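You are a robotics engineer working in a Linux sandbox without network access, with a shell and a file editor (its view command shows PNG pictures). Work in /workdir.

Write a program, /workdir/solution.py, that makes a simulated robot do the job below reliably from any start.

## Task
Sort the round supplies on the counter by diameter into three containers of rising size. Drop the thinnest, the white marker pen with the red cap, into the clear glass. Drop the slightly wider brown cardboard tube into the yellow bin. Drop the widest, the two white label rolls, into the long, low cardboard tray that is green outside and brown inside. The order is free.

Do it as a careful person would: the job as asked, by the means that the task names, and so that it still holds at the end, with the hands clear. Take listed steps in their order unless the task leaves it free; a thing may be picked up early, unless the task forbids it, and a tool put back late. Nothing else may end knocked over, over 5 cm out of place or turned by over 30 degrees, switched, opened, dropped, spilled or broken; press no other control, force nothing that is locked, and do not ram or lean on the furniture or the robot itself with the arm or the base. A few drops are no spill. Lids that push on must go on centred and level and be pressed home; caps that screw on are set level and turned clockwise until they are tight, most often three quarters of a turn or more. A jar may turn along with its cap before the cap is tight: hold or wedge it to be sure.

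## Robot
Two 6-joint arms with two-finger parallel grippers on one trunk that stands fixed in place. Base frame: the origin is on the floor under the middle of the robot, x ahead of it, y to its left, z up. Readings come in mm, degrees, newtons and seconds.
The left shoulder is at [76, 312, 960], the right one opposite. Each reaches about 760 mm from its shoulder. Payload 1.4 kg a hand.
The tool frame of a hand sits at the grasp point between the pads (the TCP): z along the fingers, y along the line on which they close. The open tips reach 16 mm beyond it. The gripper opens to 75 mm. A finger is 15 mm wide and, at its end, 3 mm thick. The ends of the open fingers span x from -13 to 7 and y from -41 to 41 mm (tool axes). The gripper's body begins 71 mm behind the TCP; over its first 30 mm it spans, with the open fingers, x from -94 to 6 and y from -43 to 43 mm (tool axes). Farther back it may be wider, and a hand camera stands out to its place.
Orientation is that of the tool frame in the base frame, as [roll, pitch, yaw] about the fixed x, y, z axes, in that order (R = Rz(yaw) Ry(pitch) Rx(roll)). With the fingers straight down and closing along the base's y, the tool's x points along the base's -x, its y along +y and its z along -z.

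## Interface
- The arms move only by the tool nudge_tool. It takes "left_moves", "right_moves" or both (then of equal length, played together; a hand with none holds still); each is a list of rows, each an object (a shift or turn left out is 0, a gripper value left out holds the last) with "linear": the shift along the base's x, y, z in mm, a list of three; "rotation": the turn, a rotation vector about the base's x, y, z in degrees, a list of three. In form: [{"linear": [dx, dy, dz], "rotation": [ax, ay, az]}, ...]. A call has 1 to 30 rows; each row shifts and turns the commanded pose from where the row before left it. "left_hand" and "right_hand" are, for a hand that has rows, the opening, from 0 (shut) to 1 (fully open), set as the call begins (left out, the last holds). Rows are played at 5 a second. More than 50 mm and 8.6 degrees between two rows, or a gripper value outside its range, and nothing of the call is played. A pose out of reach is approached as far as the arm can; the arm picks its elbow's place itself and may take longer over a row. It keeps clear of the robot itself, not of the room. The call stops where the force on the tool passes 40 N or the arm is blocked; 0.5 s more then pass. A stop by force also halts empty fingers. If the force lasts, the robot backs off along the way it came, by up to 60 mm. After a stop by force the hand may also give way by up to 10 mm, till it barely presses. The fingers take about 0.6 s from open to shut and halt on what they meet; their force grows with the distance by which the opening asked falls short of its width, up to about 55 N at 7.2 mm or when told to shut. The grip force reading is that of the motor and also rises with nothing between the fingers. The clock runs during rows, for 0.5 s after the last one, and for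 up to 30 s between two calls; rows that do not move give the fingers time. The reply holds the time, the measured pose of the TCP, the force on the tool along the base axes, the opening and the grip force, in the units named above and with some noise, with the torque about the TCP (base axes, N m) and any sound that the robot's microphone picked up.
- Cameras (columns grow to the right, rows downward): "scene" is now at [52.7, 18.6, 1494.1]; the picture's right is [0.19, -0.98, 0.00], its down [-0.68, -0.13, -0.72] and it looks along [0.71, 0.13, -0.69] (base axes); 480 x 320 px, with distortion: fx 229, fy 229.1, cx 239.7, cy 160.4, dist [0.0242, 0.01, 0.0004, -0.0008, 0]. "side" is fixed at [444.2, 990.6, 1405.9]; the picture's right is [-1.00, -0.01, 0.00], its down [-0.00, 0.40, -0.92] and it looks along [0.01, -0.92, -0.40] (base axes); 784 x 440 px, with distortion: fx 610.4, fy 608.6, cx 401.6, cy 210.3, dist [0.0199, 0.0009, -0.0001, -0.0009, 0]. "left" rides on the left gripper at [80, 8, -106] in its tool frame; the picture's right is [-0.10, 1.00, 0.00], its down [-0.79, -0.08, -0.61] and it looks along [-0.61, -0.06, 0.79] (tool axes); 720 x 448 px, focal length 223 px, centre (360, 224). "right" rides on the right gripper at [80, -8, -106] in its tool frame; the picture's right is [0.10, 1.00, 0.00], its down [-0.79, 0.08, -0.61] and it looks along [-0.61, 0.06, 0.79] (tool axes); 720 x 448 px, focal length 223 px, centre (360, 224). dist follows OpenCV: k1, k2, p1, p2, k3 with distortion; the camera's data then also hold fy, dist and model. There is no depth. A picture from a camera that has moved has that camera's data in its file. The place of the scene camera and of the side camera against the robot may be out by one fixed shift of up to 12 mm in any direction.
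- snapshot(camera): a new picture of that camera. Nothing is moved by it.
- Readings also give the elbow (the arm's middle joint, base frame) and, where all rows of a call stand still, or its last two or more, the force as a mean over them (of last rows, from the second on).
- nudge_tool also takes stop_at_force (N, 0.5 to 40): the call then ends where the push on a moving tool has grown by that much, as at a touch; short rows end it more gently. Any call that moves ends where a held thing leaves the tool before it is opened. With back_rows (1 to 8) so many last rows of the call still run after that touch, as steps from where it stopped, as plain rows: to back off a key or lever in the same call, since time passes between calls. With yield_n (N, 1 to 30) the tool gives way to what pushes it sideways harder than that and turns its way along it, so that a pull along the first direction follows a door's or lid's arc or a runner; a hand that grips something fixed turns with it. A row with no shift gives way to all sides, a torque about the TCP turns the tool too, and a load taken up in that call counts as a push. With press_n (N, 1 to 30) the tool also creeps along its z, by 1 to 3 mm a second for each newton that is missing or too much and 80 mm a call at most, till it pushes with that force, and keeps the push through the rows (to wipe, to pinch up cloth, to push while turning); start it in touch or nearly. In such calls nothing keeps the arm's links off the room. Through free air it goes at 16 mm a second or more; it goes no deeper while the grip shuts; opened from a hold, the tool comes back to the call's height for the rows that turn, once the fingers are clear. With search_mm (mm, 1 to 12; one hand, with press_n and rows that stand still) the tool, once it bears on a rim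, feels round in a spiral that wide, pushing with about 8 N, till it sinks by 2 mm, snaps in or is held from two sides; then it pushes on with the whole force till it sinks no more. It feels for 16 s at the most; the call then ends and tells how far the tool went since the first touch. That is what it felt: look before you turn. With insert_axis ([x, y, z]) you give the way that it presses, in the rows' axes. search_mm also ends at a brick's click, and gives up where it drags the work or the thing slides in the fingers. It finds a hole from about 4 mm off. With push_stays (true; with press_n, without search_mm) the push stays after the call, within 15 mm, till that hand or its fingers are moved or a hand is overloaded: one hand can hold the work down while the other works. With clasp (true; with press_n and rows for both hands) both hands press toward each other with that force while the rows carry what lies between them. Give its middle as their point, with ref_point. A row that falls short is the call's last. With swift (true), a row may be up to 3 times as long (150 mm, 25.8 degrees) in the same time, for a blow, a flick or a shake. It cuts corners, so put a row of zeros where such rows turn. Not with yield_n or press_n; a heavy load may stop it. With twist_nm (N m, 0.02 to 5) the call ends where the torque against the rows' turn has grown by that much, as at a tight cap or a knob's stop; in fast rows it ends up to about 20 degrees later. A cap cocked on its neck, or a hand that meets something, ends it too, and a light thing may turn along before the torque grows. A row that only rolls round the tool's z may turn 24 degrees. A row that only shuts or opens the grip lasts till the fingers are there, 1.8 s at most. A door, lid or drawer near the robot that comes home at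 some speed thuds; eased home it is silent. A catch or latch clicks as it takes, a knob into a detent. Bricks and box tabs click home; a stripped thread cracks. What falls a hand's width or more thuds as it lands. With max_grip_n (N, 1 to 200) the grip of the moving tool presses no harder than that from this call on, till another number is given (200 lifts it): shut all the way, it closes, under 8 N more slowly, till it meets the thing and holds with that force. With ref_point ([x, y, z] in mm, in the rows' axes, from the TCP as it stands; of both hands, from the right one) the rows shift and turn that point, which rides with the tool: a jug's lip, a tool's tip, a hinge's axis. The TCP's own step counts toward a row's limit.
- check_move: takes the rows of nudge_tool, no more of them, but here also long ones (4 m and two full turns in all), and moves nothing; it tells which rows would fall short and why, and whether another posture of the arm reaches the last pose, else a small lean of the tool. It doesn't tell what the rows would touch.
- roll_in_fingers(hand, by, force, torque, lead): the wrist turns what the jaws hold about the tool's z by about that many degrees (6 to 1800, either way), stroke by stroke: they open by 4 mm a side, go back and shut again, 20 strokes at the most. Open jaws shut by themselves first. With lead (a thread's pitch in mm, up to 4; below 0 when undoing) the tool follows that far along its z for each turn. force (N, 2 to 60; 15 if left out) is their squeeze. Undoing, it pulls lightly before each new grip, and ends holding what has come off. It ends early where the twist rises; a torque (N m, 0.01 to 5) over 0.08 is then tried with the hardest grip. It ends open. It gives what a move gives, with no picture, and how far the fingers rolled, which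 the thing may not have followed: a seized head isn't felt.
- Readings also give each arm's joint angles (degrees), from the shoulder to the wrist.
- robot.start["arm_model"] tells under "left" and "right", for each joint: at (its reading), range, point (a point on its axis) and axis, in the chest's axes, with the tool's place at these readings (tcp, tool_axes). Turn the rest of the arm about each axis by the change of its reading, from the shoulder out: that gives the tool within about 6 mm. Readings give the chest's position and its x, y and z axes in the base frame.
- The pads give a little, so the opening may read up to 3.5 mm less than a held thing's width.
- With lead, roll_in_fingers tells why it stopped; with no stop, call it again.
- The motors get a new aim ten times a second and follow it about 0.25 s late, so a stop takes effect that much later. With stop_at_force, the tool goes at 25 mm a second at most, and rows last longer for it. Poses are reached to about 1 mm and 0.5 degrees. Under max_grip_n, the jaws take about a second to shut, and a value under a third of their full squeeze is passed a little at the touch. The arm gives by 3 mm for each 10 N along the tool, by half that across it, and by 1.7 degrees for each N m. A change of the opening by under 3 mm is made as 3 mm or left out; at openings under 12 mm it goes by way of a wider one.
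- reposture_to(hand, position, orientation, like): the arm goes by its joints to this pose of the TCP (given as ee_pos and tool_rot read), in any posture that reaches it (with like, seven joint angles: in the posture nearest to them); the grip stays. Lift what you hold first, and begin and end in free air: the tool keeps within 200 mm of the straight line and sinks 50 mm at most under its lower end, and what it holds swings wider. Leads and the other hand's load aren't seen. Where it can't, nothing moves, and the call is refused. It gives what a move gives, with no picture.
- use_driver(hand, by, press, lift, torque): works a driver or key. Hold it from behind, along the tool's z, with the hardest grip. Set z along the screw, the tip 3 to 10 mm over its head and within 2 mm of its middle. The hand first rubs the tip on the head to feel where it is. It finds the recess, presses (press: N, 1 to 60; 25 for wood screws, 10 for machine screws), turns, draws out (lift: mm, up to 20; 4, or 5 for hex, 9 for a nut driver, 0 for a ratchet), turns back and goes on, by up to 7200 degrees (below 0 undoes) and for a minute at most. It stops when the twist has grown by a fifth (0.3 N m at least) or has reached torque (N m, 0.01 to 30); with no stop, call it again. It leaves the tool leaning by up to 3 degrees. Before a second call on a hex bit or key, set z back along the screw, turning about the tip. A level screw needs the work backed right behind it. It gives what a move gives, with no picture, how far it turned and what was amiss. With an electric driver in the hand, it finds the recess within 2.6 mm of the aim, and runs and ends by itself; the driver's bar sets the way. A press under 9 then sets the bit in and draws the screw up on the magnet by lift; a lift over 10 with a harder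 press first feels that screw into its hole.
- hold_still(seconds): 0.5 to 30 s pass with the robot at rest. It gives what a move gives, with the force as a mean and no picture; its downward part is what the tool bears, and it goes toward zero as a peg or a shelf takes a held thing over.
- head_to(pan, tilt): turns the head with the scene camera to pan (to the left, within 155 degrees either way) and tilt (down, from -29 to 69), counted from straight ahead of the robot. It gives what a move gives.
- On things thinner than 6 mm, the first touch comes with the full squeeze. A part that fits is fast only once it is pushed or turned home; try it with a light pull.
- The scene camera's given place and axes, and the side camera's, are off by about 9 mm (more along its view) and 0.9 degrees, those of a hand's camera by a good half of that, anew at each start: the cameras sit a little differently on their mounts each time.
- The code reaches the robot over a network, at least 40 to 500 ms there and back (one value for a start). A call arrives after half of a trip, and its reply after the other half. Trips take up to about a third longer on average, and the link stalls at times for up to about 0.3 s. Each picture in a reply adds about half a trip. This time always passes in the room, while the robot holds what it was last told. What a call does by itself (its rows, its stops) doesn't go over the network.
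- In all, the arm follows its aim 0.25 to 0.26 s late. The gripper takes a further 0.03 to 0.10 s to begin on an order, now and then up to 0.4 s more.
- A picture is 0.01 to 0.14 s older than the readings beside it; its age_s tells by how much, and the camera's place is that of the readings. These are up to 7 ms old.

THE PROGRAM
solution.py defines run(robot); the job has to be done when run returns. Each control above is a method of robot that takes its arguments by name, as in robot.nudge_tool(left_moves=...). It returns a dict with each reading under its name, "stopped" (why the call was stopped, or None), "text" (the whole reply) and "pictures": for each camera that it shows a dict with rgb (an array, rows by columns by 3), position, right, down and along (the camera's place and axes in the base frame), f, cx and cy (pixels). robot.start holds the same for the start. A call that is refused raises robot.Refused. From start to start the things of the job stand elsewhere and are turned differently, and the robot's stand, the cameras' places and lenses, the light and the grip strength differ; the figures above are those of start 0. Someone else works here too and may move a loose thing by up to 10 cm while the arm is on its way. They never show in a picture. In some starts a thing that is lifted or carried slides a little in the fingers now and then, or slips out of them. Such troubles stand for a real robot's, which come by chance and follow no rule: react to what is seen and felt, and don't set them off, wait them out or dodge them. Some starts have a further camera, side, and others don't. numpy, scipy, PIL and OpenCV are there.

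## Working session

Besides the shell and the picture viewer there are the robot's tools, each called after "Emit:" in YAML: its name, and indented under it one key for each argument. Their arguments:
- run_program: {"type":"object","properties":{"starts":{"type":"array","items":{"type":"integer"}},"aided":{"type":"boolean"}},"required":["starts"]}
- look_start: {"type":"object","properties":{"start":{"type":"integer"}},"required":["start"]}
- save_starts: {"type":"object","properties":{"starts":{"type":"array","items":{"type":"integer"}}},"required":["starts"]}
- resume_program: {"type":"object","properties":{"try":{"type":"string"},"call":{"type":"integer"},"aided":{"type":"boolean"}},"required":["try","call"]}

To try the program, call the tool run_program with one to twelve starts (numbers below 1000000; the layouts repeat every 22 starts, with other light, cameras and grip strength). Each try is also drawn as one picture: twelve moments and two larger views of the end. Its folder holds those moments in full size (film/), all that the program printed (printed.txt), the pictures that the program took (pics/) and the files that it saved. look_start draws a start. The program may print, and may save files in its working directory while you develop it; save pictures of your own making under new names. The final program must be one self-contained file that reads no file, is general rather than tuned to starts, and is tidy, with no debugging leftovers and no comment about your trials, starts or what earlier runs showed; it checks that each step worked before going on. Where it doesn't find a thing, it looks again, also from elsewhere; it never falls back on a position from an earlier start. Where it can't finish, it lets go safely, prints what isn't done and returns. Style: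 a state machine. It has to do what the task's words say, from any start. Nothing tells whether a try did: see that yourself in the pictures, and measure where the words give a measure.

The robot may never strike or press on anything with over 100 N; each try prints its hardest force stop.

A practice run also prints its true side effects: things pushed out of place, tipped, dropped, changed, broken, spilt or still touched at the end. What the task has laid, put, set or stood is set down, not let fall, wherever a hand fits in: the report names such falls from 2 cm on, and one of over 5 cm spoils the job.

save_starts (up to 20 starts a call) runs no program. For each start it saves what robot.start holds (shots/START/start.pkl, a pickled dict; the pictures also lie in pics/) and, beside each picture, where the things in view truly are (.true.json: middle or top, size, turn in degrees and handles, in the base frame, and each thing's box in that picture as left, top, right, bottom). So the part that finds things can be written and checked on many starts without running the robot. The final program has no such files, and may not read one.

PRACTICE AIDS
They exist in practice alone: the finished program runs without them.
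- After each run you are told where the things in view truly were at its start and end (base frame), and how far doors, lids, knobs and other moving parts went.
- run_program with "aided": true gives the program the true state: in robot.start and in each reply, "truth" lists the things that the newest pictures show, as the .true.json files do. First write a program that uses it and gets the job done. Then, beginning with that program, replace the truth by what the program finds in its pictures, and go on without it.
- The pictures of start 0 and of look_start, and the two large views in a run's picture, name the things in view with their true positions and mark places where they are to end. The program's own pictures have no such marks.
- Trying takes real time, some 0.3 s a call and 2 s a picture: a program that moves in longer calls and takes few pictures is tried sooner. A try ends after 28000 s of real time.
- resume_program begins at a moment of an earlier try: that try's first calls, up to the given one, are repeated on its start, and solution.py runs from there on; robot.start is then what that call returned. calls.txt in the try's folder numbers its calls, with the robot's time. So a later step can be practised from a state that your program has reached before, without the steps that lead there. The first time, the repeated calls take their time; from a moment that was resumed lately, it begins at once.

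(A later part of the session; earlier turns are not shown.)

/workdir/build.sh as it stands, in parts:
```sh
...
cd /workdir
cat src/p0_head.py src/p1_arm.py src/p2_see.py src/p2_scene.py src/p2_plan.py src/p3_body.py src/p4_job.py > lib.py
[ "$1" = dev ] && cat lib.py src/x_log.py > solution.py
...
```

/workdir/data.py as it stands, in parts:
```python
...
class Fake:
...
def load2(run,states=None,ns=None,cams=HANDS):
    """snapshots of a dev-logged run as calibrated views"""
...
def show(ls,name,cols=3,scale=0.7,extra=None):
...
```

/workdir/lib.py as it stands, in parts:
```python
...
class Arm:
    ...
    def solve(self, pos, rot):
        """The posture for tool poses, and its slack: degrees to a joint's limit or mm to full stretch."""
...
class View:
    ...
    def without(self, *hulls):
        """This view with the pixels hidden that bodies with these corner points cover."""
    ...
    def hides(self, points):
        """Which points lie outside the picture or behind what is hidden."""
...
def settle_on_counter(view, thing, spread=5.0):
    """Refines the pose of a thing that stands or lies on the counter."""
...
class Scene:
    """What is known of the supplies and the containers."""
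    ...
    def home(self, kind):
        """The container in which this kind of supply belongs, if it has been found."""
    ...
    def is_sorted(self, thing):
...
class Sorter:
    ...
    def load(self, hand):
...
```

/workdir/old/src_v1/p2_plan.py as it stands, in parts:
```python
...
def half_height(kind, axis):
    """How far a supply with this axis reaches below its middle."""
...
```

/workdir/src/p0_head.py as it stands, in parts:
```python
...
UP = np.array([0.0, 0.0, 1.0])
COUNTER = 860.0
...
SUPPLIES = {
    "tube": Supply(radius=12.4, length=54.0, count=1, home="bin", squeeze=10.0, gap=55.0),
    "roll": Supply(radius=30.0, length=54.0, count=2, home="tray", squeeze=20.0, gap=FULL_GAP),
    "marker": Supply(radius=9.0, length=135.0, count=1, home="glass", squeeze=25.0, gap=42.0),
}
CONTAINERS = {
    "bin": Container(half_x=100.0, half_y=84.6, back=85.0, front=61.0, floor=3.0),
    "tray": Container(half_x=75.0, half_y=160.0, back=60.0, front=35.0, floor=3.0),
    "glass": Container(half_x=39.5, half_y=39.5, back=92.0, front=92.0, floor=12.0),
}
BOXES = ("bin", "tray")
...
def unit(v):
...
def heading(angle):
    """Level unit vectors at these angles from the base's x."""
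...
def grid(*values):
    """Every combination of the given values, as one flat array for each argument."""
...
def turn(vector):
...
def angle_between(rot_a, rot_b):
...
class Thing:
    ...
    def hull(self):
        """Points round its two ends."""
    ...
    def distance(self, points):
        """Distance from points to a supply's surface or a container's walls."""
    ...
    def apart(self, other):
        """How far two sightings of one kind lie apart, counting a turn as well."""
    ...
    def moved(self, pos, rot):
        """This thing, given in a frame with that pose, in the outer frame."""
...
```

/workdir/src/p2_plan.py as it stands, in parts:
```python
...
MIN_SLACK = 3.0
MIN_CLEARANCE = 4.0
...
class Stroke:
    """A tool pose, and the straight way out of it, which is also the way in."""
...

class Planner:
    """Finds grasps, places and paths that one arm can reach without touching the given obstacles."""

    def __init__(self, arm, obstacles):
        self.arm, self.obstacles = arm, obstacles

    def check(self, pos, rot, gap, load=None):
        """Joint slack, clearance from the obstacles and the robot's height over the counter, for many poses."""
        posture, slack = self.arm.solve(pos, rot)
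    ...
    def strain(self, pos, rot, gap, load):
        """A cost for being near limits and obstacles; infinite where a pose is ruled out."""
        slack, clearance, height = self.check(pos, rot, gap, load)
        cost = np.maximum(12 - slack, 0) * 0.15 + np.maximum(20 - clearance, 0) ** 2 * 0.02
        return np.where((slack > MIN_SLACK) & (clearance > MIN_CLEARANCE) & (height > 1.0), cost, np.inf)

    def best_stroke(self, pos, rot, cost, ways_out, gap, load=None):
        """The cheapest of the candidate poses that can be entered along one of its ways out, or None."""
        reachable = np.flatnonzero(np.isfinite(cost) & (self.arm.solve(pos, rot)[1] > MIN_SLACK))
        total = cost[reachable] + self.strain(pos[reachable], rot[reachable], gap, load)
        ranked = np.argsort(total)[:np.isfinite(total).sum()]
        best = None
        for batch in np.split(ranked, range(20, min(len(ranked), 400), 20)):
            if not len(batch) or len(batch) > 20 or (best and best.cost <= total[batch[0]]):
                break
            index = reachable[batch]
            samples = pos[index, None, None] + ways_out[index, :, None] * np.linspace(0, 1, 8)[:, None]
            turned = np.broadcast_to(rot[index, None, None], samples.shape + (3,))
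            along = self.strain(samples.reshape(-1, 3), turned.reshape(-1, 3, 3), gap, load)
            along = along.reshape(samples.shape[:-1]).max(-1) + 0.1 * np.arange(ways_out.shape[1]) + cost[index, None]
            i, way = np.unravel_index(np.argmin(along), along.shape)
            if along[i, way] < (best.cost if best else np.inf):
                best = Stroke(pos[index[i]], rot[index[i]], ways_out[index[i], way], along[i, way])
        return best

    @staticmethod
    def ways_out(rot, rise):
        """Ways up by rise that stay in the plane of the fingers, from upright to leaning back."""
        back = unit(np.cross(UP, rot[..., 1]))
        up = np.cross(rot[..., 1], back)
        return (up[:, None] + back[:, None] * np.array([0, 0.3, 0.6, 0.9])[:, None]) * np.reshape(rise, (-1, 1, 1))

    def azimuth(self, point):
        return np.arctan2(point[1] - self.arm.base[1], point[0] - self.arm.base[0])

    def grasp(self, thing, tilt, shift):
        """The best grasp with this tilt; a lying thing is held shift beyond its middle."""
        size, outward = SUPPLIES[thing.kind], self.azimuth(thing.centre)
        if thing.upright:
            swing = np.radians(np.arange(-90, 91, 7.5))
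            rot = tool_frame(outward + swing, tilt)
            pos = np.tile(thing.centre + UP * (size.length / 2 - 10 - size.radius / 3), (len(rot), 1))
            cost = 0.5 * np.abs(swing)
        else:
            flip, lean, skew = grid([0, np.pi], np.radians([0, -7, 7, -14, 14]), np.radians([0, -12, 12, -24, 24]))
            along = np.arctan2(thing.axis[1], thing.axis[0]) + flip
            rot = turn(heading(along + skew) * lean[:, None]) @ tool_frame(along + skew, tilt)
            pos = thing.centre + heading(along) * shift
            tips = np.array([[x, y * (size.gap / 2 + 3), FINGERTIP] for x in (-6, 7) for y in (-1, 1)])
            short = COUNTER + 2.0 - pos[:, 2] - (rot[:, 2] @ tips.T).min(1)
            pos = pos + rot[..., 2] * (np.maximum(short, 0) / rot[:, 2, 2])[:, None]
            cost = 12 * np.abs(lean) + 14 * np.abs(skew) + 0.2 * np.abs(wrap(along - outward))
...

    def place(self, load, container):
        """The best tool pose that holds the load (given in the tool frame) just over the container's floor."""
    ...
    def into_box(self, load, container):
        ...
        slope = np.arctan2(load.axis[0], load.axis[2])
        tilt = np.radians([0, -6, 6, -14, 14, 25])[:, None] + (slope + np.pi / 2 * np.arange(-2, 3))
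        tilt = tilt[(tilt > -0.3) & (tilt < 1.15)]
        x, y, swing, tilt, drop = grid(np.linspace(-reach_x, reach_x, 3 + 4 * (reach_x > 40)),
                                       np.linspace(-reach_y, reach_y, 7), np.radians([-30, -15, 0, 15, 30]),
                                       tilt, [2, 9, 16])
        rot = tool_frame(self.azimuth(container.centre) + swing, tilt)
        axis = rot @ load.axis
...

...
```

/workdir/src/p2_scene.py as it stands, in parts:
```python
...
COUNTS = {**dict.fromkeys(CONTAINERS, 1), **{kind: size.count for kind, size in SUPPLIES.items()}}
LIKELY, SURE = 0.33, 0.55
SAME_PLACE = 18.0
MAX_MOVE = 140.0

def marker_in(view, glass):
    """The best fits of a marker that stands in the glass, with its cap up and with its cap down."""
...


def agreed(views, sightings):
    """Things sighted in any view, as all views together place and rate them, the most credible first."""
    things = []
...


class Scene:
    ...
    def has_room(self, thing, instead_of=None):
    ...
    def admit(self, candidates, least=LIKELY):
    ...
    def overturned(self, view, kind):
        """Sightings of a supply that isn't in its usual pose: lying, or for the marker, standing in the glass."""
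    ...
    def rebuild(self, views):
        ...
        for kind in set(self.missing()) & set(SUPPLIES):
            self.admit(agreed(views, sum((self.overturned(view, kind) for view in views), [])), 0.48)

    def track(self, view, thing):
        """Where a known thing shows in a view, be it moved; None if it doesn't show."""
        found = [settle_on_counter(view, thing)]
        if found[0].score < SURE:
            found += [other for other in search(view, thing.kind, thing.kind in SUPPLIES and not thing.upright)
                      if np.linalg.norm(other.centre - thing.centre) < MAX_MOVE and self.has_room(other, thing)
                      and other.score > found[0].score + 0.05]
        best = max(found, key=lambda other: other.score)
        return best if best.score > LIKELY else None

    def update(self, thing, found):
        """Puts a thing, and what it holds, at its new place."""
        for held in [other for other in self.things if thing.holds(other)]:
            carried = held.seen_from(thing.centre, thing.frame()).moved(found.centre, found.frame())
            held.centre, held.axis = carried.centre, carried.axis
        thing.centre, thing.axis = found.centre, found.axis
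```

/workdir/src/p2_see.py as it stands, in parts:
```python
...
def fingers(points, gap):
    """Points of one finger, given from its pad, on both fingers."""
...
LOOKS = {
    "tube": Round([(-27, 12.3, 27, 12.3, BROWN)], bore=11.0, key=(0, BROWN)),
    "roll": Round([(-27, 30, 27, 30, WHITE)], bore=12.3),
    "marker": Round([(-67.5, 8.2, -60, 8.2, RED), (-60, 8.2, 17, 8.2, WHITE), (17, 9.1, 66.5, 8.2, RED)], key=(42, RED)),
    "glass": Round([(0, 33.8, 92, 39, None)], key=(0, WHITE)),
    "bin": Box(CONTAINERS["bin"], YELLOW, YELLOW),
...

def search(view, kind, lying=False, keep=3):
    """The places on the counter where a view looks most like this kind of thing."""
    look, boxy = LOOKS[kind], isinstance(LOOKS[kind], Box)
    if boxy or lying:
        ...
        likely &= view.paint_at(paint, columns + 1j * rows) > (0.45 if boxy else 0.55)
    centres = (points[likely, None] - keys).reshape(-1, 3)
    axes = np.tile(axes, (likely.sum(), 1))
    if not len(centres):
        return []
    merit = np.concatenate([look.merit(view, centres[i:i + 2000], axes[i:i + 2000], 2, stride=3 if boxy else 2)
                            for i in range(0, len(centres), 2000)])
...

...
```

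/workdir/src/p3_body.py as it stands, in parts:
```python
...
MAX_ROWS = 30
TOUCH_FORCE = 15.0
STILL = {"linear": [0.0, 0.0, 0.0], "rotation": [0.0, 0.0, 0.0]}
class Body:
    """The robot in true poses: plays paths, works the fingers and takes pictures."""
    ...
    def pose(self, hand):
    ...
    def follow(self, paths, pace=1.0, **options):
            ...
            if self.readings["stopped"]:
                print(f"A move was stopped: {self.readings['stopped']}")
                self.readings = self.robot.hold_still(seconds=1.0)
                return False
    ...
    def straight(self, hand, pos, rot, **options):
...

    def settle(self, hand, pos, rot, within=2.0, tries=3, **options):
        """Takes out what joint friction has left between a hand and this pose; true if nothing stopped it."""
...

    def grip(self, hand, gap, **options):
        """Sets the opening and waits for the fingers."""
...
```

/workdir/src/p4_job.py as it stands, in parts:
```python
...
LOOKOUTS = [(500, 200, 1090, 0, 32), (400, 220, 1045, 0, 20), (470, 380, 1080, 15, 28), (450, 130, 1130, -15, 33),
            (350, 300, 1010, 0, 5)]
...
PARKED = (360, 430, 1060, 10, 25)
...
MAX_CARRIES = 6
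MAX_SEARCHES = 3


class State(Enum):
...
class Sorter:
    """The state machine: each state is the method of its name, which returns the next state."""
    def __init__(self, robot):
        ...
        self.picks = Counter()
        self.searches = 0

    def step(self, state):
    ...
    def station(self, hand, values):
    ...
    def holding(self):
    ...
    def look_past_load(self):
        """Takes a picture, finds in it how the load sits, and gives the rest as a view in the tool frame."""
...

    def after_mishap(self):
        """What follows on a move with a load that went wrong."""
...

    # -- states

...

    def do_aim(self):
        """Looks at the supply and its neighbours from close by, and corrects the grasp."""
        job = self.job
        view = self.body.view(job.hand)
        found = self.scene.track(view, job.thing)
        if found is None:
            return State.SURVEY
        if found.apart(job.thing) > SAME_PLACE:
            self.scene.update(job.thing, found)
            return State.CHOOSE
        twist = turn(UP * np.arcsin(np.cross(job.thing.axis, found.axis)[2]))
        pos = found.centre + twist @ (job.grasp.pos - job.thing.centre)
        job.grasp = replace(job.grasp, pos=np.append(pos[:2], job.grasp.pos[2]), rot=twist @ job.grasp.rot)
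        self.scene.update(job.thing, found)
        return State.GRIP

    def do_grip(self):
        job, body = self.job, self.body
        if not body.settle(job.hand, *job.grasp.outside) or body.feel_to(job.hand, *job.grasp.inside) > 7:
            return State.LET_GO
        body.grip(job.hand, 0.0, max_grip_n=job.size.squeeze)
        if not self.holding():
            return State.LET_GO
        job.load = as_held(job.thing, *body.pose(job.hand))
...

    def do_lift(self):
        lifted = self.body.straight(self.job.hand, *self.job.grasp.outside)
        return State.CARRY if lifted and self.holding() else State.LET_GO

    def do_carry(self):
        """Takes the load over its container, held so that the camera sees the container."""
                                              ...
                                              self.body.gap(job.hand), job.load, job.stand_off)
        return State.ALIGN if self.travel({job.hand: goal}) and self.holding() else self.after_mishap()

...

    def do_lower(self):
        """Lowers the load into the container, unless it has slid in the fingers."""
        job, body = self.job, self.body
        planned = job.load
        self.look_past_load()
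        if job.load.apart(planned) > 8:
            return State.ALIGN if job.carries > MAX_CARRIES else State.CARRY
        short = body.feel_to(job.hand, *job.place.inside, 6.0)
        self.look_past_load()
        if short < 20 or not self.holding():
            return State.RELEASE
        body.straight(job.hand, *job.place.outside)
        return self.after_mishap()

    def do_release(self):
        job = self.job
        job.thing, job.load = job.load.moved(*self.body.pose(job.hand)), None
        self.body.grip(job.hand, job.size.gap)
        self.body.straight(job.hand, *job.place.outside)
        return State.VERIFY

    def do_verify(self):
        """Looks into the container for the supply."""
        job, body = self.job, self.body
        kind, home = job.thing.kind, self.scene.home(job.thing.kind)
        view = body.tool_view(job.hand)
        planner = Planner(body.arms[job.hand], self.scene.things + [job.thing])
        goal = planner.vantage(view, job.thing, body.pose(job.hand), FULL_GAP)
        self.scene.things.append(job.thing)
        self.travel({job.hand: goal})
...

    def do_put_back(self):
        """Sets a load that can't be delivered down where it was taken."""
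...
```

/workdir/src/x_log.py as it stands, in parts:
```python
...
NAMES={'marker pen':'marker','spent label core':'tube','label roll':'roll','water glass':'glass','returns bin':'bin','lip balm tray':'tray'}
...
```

```bash
cd /workdir; for s in 1 6; do echo start $s; grep -A40 'marker left' runs/012_start$s/out.txt | grep -v 'move [0-9]mm' | grep -E 'marker left|track|gap|STOPPED|LET_GO|LIFT' | cut -c1-140 | head -16; done; echo; for s in 0 4 5 7 8 9; do grep -A22 'marker left' runs/012_start$s/out.txt | grep -E 'marker left|track marker|tcp|load' | head -4 | cut -c6-100 | tr '\n' ' '; echo; done; python3 - <<'E'
import pickle,numpy as np
for s in (1,6):
    log=pickle.load(open(f'/workdir/runs/012_start{s}/log.pkl','rb'))['log']
    i=[i for i,e in enumerate(log) if e['stopped'] and 'left the tool' in e['stopped']][0]
    print(log[i]['left_ee_pos'],[l for l in log[i]['text'].split('\n') if not l.startswith(('left','right','chest','head'))][1:])
    print([(e['n'],t['centre'],t['yaw']) for e in log[i-6:i+12] if e['call']=='snapshot' for t in e['truth'] if t['name']=='marker pen' and 'centre' in t])
E
```

```text
start 1
     marker left [505.8 261.3 869.5] cost 2.8 tilt -5 cpu 0.9
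     track marker hid 0.00 ('0.80', 'moved 1.3', 'err', '[-1.3  1.6  0.1]')
     gap 15.9 tcp [503.2 227.6 879.7]
361 LIFT
     load 0.77 d=2.6 [35.6  0.1 12.6] ang 85 err [-0.5  3.4  2.1] gap 15.9
     move 191mm 143deg left [ -55.3  -50.4 -113.4] 79.1 F [0.2, 0.0, 0.0] STOPPED
368 LET_GO
     marker left [559.6 206.4 869.9] cost 5.0 tilt 20 cpu 0.7
     track marker hid 0.31 ('0.75', 'moved 4.3', 'err', '[-1.7  1.5  0.9]')
     gap 15.9 tcp [579.7 189.7 882.2]
401 LIFT
     load 0.78 d=1.6 [31.1  0.3  0.3] ang 111 err [-3.4  2.4  2.6] gap 15.9
     load 0.64 d=1.0 [31.1  0.4 -0. ] ang 110 err [-3.2  1.3  2.8] gap 15.9
     track glass hid 0.00 ('0.67', 'moved 8.9', 'err', '[0.9 1.1]')
     load 0.64 d=1.7 [31.1  0.3 -0.7] ang 111 err [-2.7 -2.  -1.8] gap 15.9
     load 0.60 d=0.8 [30.6  0.4 -0.2] ang 111 err [-1.  -0.9 -3. ] gap 15.9
start 6
     marker left [475.5 214.6 868.8] cost 1.6 tilt -40 cpu 1.1
     track marker hid 0.00 ('0.80', 'moved 1.6', 'err', '[2.5 0.  0.1]')
     gap 16.2 tcp [463.7 254.4 879.2]
179 LIFT
     move 69mm 0deg left [ -5.5  -1.1 -11.6] 2.0 F [-1.1, -0.7, -0.9] STOPPED
183 LET_GO
     marker left [465.4 228.2 868.1] cost 1.6 tilt -40 cpu 1.2
     track marker hid 0.00 ('0.79', 'moved 2.0', 'err', '[ 2.5 -0.4 -0.6]')
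     gap 16.2 tcp [453.6 269.2 878.5]
224 LIFT
     load 0.80 d=3.0 [26.7  0.6 34.3] ang 48 err [ 2.3 -1.9  1.4] gap 16.2
     load 0.73 d=1.7 [27.2  0.3 33.9] ang 47 err [ 2.1 -3.   0.6] gap 16.2
     track glass hid 0.00 ('0.67', 'moved 3.3', 'err', '[-2.3 -3.1]')
     load 0.66 d=1.8 [26.9  0.6 34.2] ang 48 err [ 0.3 -1.9 -2.4] gap 16.2
     load 0.64 d=3.0 [28.   0.3 36.1] ang 49 err [ 1.  -2.5 -0.6] gap 16.2

marker left [547.  329.4 869.9] cost 3.3 tilt 20 cpu 0.6 track marker hid 0.00 ('0.70', 'moved 4.7', 'err', '[-2.   1.4  0. ]') gap 16.1 tcp [576.7 325.  879.7] load 0.70 d=5.5 [36.1  0.3 -4.9] ang 110 err [-3.1  2.3  0.7] gap 16.1 
marker left [590.7 247.7 866.6] cost 4.5 tilt 35 cpu 0.4 track marker hid 0.00 ('0.65', 'moved 4.8', 'err', '[-1.2  0.1  0.1]') gap 19.3 tcp [546.2 254.8 876.9] load 0.53 d=8.1 [-33.6  -1.6  35.3] ang 124 err [ 0.3 -1.1 50.5] gap 19.3 
marker left [509.8 355.7 867.4] cost 2.4 tilt 10 cpu 0.9 track marker hid 0.00 ('0.71', 'moved 2.2', 'err', '[ 1.7 -0.2 -1. ]') gap 15.9 tcp [530.2 381.  880.9] load 0.74 d=4.1 [34.9  0.4  4.2] ang 100 err [ 1.1 -4.8  2.3] gap 15.9 
marker left [404.2 197.4 868.4] cost 1.6 tilt -0 cpu 1.3 track marker hid 0.00 ('0.70', 'moved 2.3', 'err', '[-2.4 -0.1 -0.1]') gap 16.0 tcp [425.2 169.1 877.1] load 0.67 d=1.2 [34.7 -0.1  7.9] ang 89 err [-1.6  2.1  0.6] gap 16.0 
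marker left [467.5 290.  867.5] cost 1.5 tilt -35 cpu 1.0 track marker hid 0.00 ('0.80', 'moved 4.0', 'err', '[ 1.4 -0.8  1.1]') gap 19.5 tcp [451.3 252.5 878. ] load 0.56 d=11.5 [24.9  1.8 35.1] ang -120 err [ 1.5  0.1 -5. ] gap 19.5 
marker left [523.2 355.5 867.6] cost 1.9 tilt -30 cpu 1.1 track marker hid 0.00 ('0.81', 'moved 4.1', 'err', '[ 1.8 -1.2  1.8]') gap 19.4 tcp [505.  320.9 877.8] load 0.69 d=4.9 [29.6 -0.5 27.7] ang -117 err [ 0.8 -1.   0.6] gap 19.4 
[557.3, 215.7, 966.4] ['stopped in row 13 (left hand): the held thing left the tool; the commanded pose is now the measured one']
[(213, [507.0, 261.0, 869.0], 88.0), (218, [497.0, 264.0, 926.0], 87.0), (224, [560.0, 208.0, 869.0], 138.0), (225, [560.0, 208.0, 869.0], 138.0), (227, [560.0, 208.0, 869.0], 138.0), (228, [560.0, 208.0, 869.0], 138.0)]
[453.7, 256.3, 940.2] ['stopped in row 7 (left hand): the held thing left the tool; the commanded pose is now the measured one']
[(100, [474.0, 215.0, 869.0], -68.0), (109, [464.0, 230.0, 869.0], -70.0), (110, [464.0, 230.0, 869.0], -70.0), (112, [464.0, 230.0, 869.0], -70.0), (113, [464.0, 230.0, 869.0], -70.0)]
```

```bash
cd /workdir; cat > t_still.py <<'E'
from data import *
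import sys
R={}; rng=np.random.default_rng(1)
for run in sorted(glob.glob('runs/012_*')+['runs/011_start2']):
    for l in load2(run,states=['AIM','LOWER']):
        v=l['tview']
        if l['load']: v=v.without(l['load'].hull())
        v=v.moved(*l['tool']); sc=Scene(); sc.things=l['known']
        ts=[sc.home(l['load'].kind)] if l['load'] else [t for t in sc.things if not sc.is_sorted(t) and 60<np.linalg.norm((t.centre-l['tool'][0])[:2])<260]
        for t in ts:
            hid=v.hides(t.hull()).mean(); a=settle_on_counter(v,t).score
            b=max(settle_on_counter(v,replace(t,centre=t.centre+heading(rng.uniform(0,7))*rng.uniform(35,100))).score for _ in range(1))
            R.setdefault((l['state'],t.kind,0 if hid<0.25 else 1 if hid<0.5 else 2 if hid<0.75 else 3),[]).append((a,b))
for k,r in sorted(R.items()):
    r=np.array(r); print(k,len(r),'true',np.sort(r[:,0])[:3].round(2),'med %.2f'%np.median(r[:,0]),'false',np.sort(r[:,1])[-3:].round(2))
E
python3 t_still.py
```

```text
('AIM', 'bin', 0) 17 true [0.29 0.41 0.43] med 0.49 false [0.34 0.41 0.57]
('AIM', 'bin', 1) 10 true [0.34 0.38 0.47] med 0.51 false [0.23 0.25 0.32]
('AIM', 'bin', 2) 1 true [0.28] med 0.28 false [0.05]
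('AIM', 'glass', 0) 19 true [0.17 0.17 0.24] med 0.50 false [0.34 0.4  0.4 ]
('AIM', 'glass', 1) 9 true [0.06 0.1  0.15] med 0.53 false [0.18 0.19 0.28]
('AIM', 'glass', 3) 1 true [0.04] med 0.04 false [-0.]
('AIM', 'marker', 0) 7 true [0.5  0.52 0.65] med 0.65 false [0.1  0.14 0.26]
('AIM', 'marker', 2) 3 true [0.03 0.69 0.7 ] med 0.69 false [-0.    0.08  0.09]
('AIM', 'roll', 0) 18 true [0.57 0.61 0.69] med 0.75 false [0.14 0.47 0.78]
('AIM', 'roll', 1) 1 true [0.69] med 0.69 false [0.09]
('AIM', 'roll', 2) 3 true [0.13 0.46 0.51] med 0.46 false [0.03 0.04 0.08]
('AIM', 'roll', 3) 7 true [-0. -0. -0.] med 0.00 false [-0. -0. -0.]
('AIM', 'tray', 0) 9 true [0.59 0.61 0.62] med 0.67 false [0.34 0.39 0.49]
('AIM', 'tray', 1) 2 true [0.38 0.42] med 0.40 false [0.19 0.2 ]
('AIM', 'tray', 2) 2 true [0.36 0.47] med 0.41 false [0.14 0.2 ]
('LOWER', 'bin', 0) 22 true [0.54 0.61 0.62] med 0.67 false [0.33 0.42 0.46]
('LOWER', 'bin', 1) 35 true [0.19 0.35 0.37] med 0.60 false [0.35 0.35 0.43]
('LOWER', 'glass', 1) 3 true [0.46 0.51 0.58] med 0.51 false [0.08 0.15 0.17]
('LOWER', 'glass', 2) 6 true [0.12 0.19 0.23] med 0.23 false [0.1  0.12 0.12]
('LOWER', 'glass', 3) 11 true [-0. -0. -0.] med 0.09 false [0.09 0.09 0.14]
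('LOWER', 'tray', 0) 3 true [0.58 0.6  0.61] med 0.60 false [0.26 0.4  0.43]
('LOWER', 'tray', 1) 35 true [0.18 0.24 0.31] med 0.45 false [0.27 0.28 0.33]
('LOWER', 'tray', 2) 2 true [0.39 0.39] med 0.39 false [0.19 0.21]
```

```bash
cd /workdir; grep -B4 -A3 "track roll.*moved [1-9][0-9]\." runs/012_start0/out.txt | cut -c1-150; python3 - <<'E'
from data import *
np.set_printoptions(suppress=True,precision=0,linewidth=200)
for run in sorted(glob.glob('runs/012_*')):
    log=pickle.load(open(run+'/log.pkl','rb'))['log']; first={}
    S=[]
    for e in log:
        if e['call']=='snapshot':
            for t in e['truth']:
                if t['name'] in NAMES and 'centre' in t and t['centre'][2]<889:
                    c=tuple(t['centre'][:2]); 
                    if not any(n==t['name'] and np.hypot(*np.subtract(c,d))<12 for n,d,_,_ in S): S.append((t['name'],c,e['n'],e['state']))
    print(run,[s for s in S if s[2]>14])
E
```

```text
     move 2mm 1deg left [1.3 1.8 0.8] 0.3 F [1.8, -0.2, 1.0] 
     move 2mm 0deg left [-1.3 -0.  -3.6] 0.5 F [3.7, 1.1, 1.0] 
     move 4mm 1deg left [-1.3  0.2 -1. ] 0.2 F [3.2, 0.2, 0.1] 
113 AIM
     track roll hid 0.00 ('0.78', 'moved 42.3', 'err', '[2.2 2.9 1.3]')
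113 CHOOSE
     roll right [ 480.2 -184.1  888.3] cost 0.3 tilt 50 cpu 1.3
113 APPROACH
runs/012_start0 [('label roll', (478.0, -187.0), 72, 'AIM')]
runs/012_start1 [('marker pen', (560.0, 208.0), 224, 'SURVEY')]
runs/012_start4 []
runs/012_start5 []
runs/012_start6 [('marker pen', (464.0, 230.0), 109, 'SURVEY')]
runs/012_start7 []
runs/012_start8 []
runs/012_start9 []
```

```bash
cd /workdir; python3 - <<'E'
def sub(path,a,b,cnt=1):
    s=open(path).read(); assert s.count(a)>=1,(path,a); open(path,'w').write(s.replace(a,b,cnt))
def between(path,a,b,new):
    s=open(path).read(); i=s.index(a); j=s.index(b,i) if b else len(s); open(path,'w').write(s[:i]+new+s[j:])
b='src/p3_body.py'
sub(b,'TOUCH_FORCE = 15.0','TOUCH_FORCE = 20.0')
sub(b,'''                print(f"A move was stopped: {self.readings['stopped']}")
''','')
between(b,'    def settle(','    def grip(','''    def settle(self, hand, pos, rot, within=2.5):
        """Takes out what joint friction has left between a hand and this pose; true if nothing stopped it."""
        for _ in range(3):
            now = self.pose(hand)
            if np.linalg.norm(pos - now[0]) < within and angle_between(rot, now[1]) < 0.012 * within:
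                break
            if not self.straight(hand, pos, rot):
                return False
        return True

    def feel_to(self, hand, pos, rot, within=2.0):
        """Goes slowly to a pose, or till something is in the way; gives the distance that is left.

        Joint friction can pass for a touch, so a stop counts only where the hand then gets no farther.
        """
        before, left = np.inf, np.linalg.norm(self.pose(hand)[0] - pos)
        while within < left < before - 3:
            self.straight(hand, pos, rot, stop_at_force=TOUCH_FORCE)
            before, left = left, np.linalg.norm(self.pose(hand)[0] - pos)
        return left

''')
p='src/p2_plan.py'
between(p,'    def best_stroke(','    @staticmethod\n    def ways_out','''    def best_stroke(self, pos, rot, cost, ways_out, gap, load=None):
        """The cheapest of the candidate poses that can be entered along one of its ways out, or None."""
        bound = cost + stretch_cost(self.arm.solve(pos, rot)[1])
        ranked = np.argsort(bound)[:min(np.isfinite(bound).sum(), 5000)]
        best = None
        for first in range(0, len(ranked), 80):
            batch = ranked[first:first + 80]
            if best and best.cost <= bound[batch[0]] + 0.2:
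                break
            total = cost[batch] + self.strain(pos[batch], rot[batch], gap, load)
            index = batch[np.argsort(total)[:min(np.sum(total < (best.cost if best else np.inf)), 10)]]
            if not len(index):
                continue
            samples = pos[index, None, None] + ways_out[index, :, None] * np.linspace(0, 1, 8)[:, None]
            turned = np.broadcast_to(rot[index, None, None], samples.shape + (3,))
            along = self.strain(samples.reshape(-1, 3), turned.reshape(-1, 3, 3), gap, load)
            along = along.reshape(samples.shape[:-1]).max(-1) + 0.15 * np.arange(ways_out.shape[1]) + cost[index, None]
            i, way = np.unravel_index(np.argmin(along), along.shape)
            if along[i, way] < (best.cost if best else np.inf):
                best = Stroke(pos[index[i]], rot[index[i]], ways_out[index[i], way], along[i, way])
        return best

''')
sub(p,'''        cost = np.maximum(12 - slack, 0) * 0.15 + np.maximum(20 - clearance, 0) ** 2 * 0.02
        return np.where((slack > MIN_SLACK) & (clearance > MIN_CLEARANCE) & (height > 1.0), cost, np.inf)
''','''        cost = stretch_cost(slack) + np.maximum(20 - clearance, 0) ** 2 * 0.02
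        return np.where((clearance > MIN_CLEARANCE) & (height > 1.0), cost, np.inf)
''')
sub(p,'''class Planner:''','''def stretch_cost(slack):
    return np.where(slack > MIN_SLACK, np.maximum(15 - slack, 0) * 0.13, np.inf)


class Planner:''')
sub(p,'''        size, outward = SUPPLIES[thing.kind], self.azimuth(thing.centre)
        if thing.upright:''','''        size, outward = SUPPLIES[thing.kind], self.azimuth(thing.centre)
        centre = np.append(thing.centre[:2], COUNTER + half_height(thing.kind, thing.axis))
        if thing.upright:''')
sub(p,'pos = np.tile(thing.centre + UP','pos = np.tile(centre + UP')
sub(p,'pos = thing.centre + heading(along) * shift','pos = centre + heading(along) * shift')
sub(p,'''        tilt = np.radians([0, -6, 6, -14, 14, 25])[:, None] + (slope + np.pi / 2 * np.arange(-2, 3))
        tilt = tilt[(tilt > -0.3) & (tilt < 1.15)]
''','''        tilt = slope + np.radians(np.arange(-270, 270, 9))
        tilt = tilt[(tilt > 0.0) & (tilt < 1.25)]
''')
sub(p,'tilt, [2, 9, 16])','tilt, [2, 9, 17, 28, 40])')
v='src/p2_see.py'
sub(v,'''    centres = (points[likely, None] - keys).reshape(-1, 3)
    axes = np.tile(axes, (likely.sum(), 1))
    if not len(centres):
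        return []
''','''    return best_fits(view, kind, (points[likely, None] - keys).reshape(-1, 3), np.tile(axes, (likely.sum(), 1)))


def marker_in(view, glass):
    """The poses in which a view looks most like a marker that stands in the glass or leans on its rim."""
    size, steps = CONTAINERS["glass"], np.arange(-24, 25, 6)
    x, y, toward, leaning, cap_up = grid(steps, steps, np.radians(np.arange(0, 360, 15)), [0, 1], [-1, 1])
    foot = np.stack([x, y, np.full_like(x, size.floor)], -1)
    rim = np.where(leaning[:, None], heading(toward) * 29, foot * [1, 1, 0]) + UP * size.back
    axes = unit(rim - foot)
    possible = (np.hypot(x, y) < 26) & ((leaning > 0) | (toward == 0))
    centres = glass.centre + foot + axes * SUPPLIES["marker"].length / 2
    return best_fits(view, "marker", centres[possible], (axes * cap_up[:, None])[possible])


def best_fits(view, kind, centres, axes, keep=3):
    """The best few of many poses, each refined."""
    look, boxy = LOOKS[kind], kind in BOXES
    if not len(centres):
        return []
''')
sub(v,'def search(view, kind, lying=False, keep=3):','def search(view, kind, lying=False):')
sub(v,'look, boxy = LOOKS[kind], isinstance(LOOKS[kind], Box)','look, boxy = LOOKS[kind], kind in BOXES')
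c='src/p2_scene.py'
between(c,'def marker_in','def agreed','')
sub(c,'LIKELY, SURE = 0.33, 0.55','LIKELY, SURE = 0.33, 0.5')
sub(c,'[])), 0.48)','[])), SURE)')
between(c,'    def track(','    def update(','''    def track(self, view, thing):
        """Where a known thing shows in a view, be it moved; None if it doesn't show."""
        stayed = settle_on_counter(view, thing)
        moved = [other for other in search(view, thing.kind, thing.kind in SUPPLIES and not thing.upright)
                 if np.linalg.norm(other.centre - thing.centre) < MAX_MOVE and self.has_room(other, thing)
                 and other.score > stayed.score + 0.05]
        best = max(moved + [stayed], key=lambda other: other.score)
        return best if best.score > LIKELY else None

    def has_moved(self, view, thing):
        """Whether a view shows a known thing well, but somewhere else."""
        found = self.track(view, thing)
        return found is not None and found.score > 0.42 and found.apart(thing) > 1.5 * SAME_PLACE

''')
j='src/p4_job.py'
between(j,'    def do_aim(','    def do_grip(','''    def do_aim(self):
        """Looks at the supply and its neighbours from close by, and corrects the grasp."""
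        job, scene = self.job, self.scene
        view = self.body.view(job.hand)
        found = scene.track(view, job.thing)
        if found is None:
            return State.SURVEY
        if found.apart(job.thing) > SAME_PLACE:
            scene.update(job.thing, found)
            return State.CHOOSE
        neighbours = [thing for thing in scene.things if thing is not job.thing and not scene.is_sorted(thing)
                      and thing.distance(job.grasp.pos) < 150]
        if self.alarms < MAX_ALARMS and any(scene.has_moved(view, thing) for thing in neighbours):
            self.alarms += 1
            return State.SURVEY
        twist = turn(UP * np.arcsin(np.cross(job.thing.axis, found.axis)[2]))
        pos = found.centre + twist @ (job.grasp.pos - job.thing.centre)
        pos[2] = job.grasp.pos[2] + 0.7 * np.clip(found.centre[2] - COUNTER - half_height(found.kind, found.axis), -4, 6)
        job.grasp = replace(job.grasp, pos=pos, rot=twist @ job.grasp.rot)
        scene.update(job.thing, found)
        return State.GRIP

''')
sub(j,'MAX_SEARCHES = 3\n','MAX_SEARCHES = 3\nMAX_ALARMS = 3\n')
sub(j,'        self.searches = 0\n','        self.searches = self.alarms = 0\n')
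between(j,'    def do_lift(','    def do_carry(','''    def do_lift(self):
        self.body.straight(self.job.hand, *self.job.grasp.outside)
        return self.carry_on()

''')
between(j,'    def after_mishap(','    # -- states','''    def carry_on(self):
        """Goes on with the load if it is still in the fingers."""
        if self.holding():
            return State.CARRY
        print(f"The {self.job.thing.kind} slipped out of the fingers.")
        return State.LET_GO

''')
s=open(j).read().replace('self.after_mishap()','self.carry_on()'); open(j,'w').write(s)
between(j,'    def do_lower(','    def do_release(','''    def do_lower(self):
        """Lowers the load into the container, unless it has slid in the fingers or the container has moved."""
        job, body = self.job, self.body
        planned = job.load
        view = self.look_past_load().moved(*body.pose(job.hand))
        if job.load.apart(planned) > 10 or self.scene.has_moved(view, self.scene.home(job.thing.kind)):
            return State.CARRY
        if body.feel_to(job.hand, *job.place.inside, 6.0) < 20:
            return State.RELEASE
        body.straight(job.hand, *job.place.outside)
        return self.carry_on()

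''')
between(j,'    def do_release(','    def do_put_back(','''    def do_release(self):
        job = self.job
        job.load = None
        self.body.grip(job.hand, job.size.gap)
        self.body.straight(job.hand, *job.place.outside)
        return State.VERIFY

    def do_verify(self):
        """Looks into the container for the supply; if it doesn't show there, the survey will hunt for it."""
        kind, view = self.job.thing.kind, self.body.view(self.job.hand)
        found = self.scene.overturned(view, kind) + ([] if kind == "marker" else search(view, kind))
        self.scene.admit(sorted(filter(self.scene.is_sorted, found), key=lambda thing: -thing.score), SURE)
        return State.SURVEY

''')
E
./build.sh dev; cat > t_in.py <<'E'
from data import *
import time
np.set_printoptions(suppress=True,precision=0,linewidth=200)
for run in sorted(glob.glob('runs/012_*')+['runs/011_start2']):
    ls=load2(run,states=['VERIFY','SURVEY']); V=[l for l in ls if l['state']=='VERIFY'][-2]; S=ls[-4:]; S0=ls[:4]
    tr=[t for l in S for t in l['truth'] if t['name']=='marker pen' and 'centre' in t][-1]; g=[t for t in V['known'] if t.kind=='glass'][0]
    f=max(marker_in(V['view'],g),key=lambda t:t.score); views=[l['view'] for l in S]
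    a=agreed(views,sum((marker_in(v,g) for v in views),[])); v0=[l['view'] for l in S0]; z=agreed(v0,sum((marker_in(v,g) for v in v0),[]))
    print(run[5:],'verify %.2f'%f.score,f.centre-tr['centre'],'survey',a and ('%.2f'%a[0].score,a[0].centre-tr['centre']),'empty',z and '%.2f'%z[0].score,max(round(t.score,2) for v in v0 for t in marker_in(v,g)))
B=Body(Fake(pickle.load(open('shots/0/start.pkl','rb')))); S=Sorter(Fake(B.readings))
print([float(B.arms['left'].solve(*S.station('left',v))[1].round()) for v in LOOKOUTS+[PARKED]])
E
python3 t_in.py
```

```text
011_start2 verify 0.56 [ 2. -1. -2.] survey ('0.55', array([-4., -2.,  5.])) empty [] 0.13
012_start0 verify 0.10 [13. -3. -3.] survey ('0.59', array([-0.,  2., -1.])) empty [] 0.17
012_start1 verify 0.18 [0. 0. 0.] survey ('0.71', array([-2., -2.,  1.])) empty [] 0.1
012_start4 verify 0.60 [-3.  7.  2.] survey ('0.49', array([ 2., -1.,  1.])) empty [] 0.16
012_start5 verify 0.12 [-4. -2. -3.] survey ('0.54', array([ 3., -2., -4.])) empty [] 0.17
012_start6 verify 0.39 [ 3. -2.  1.] survey ('0.71', array([ 1.,  1., -2.])) empty [] 0.13
012_start7 verify 0.23 [-1. -2. -3.] survey ('0.70', array([2., 2., 0.])) empty [] 0.13
012_start8 verify 0.33 [-2. -0. -1.] survey ('0.57', array([-1.,  3.,  4.])) empty [] 0.14
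012_start9 verify 0.32 [14.  2. -1.] survey ('0.63', array([-1.,  2., -0.])) empty [] 0.11
[13.0, 16.0, 15.0, 5.0, 9.0, 19.0]
```

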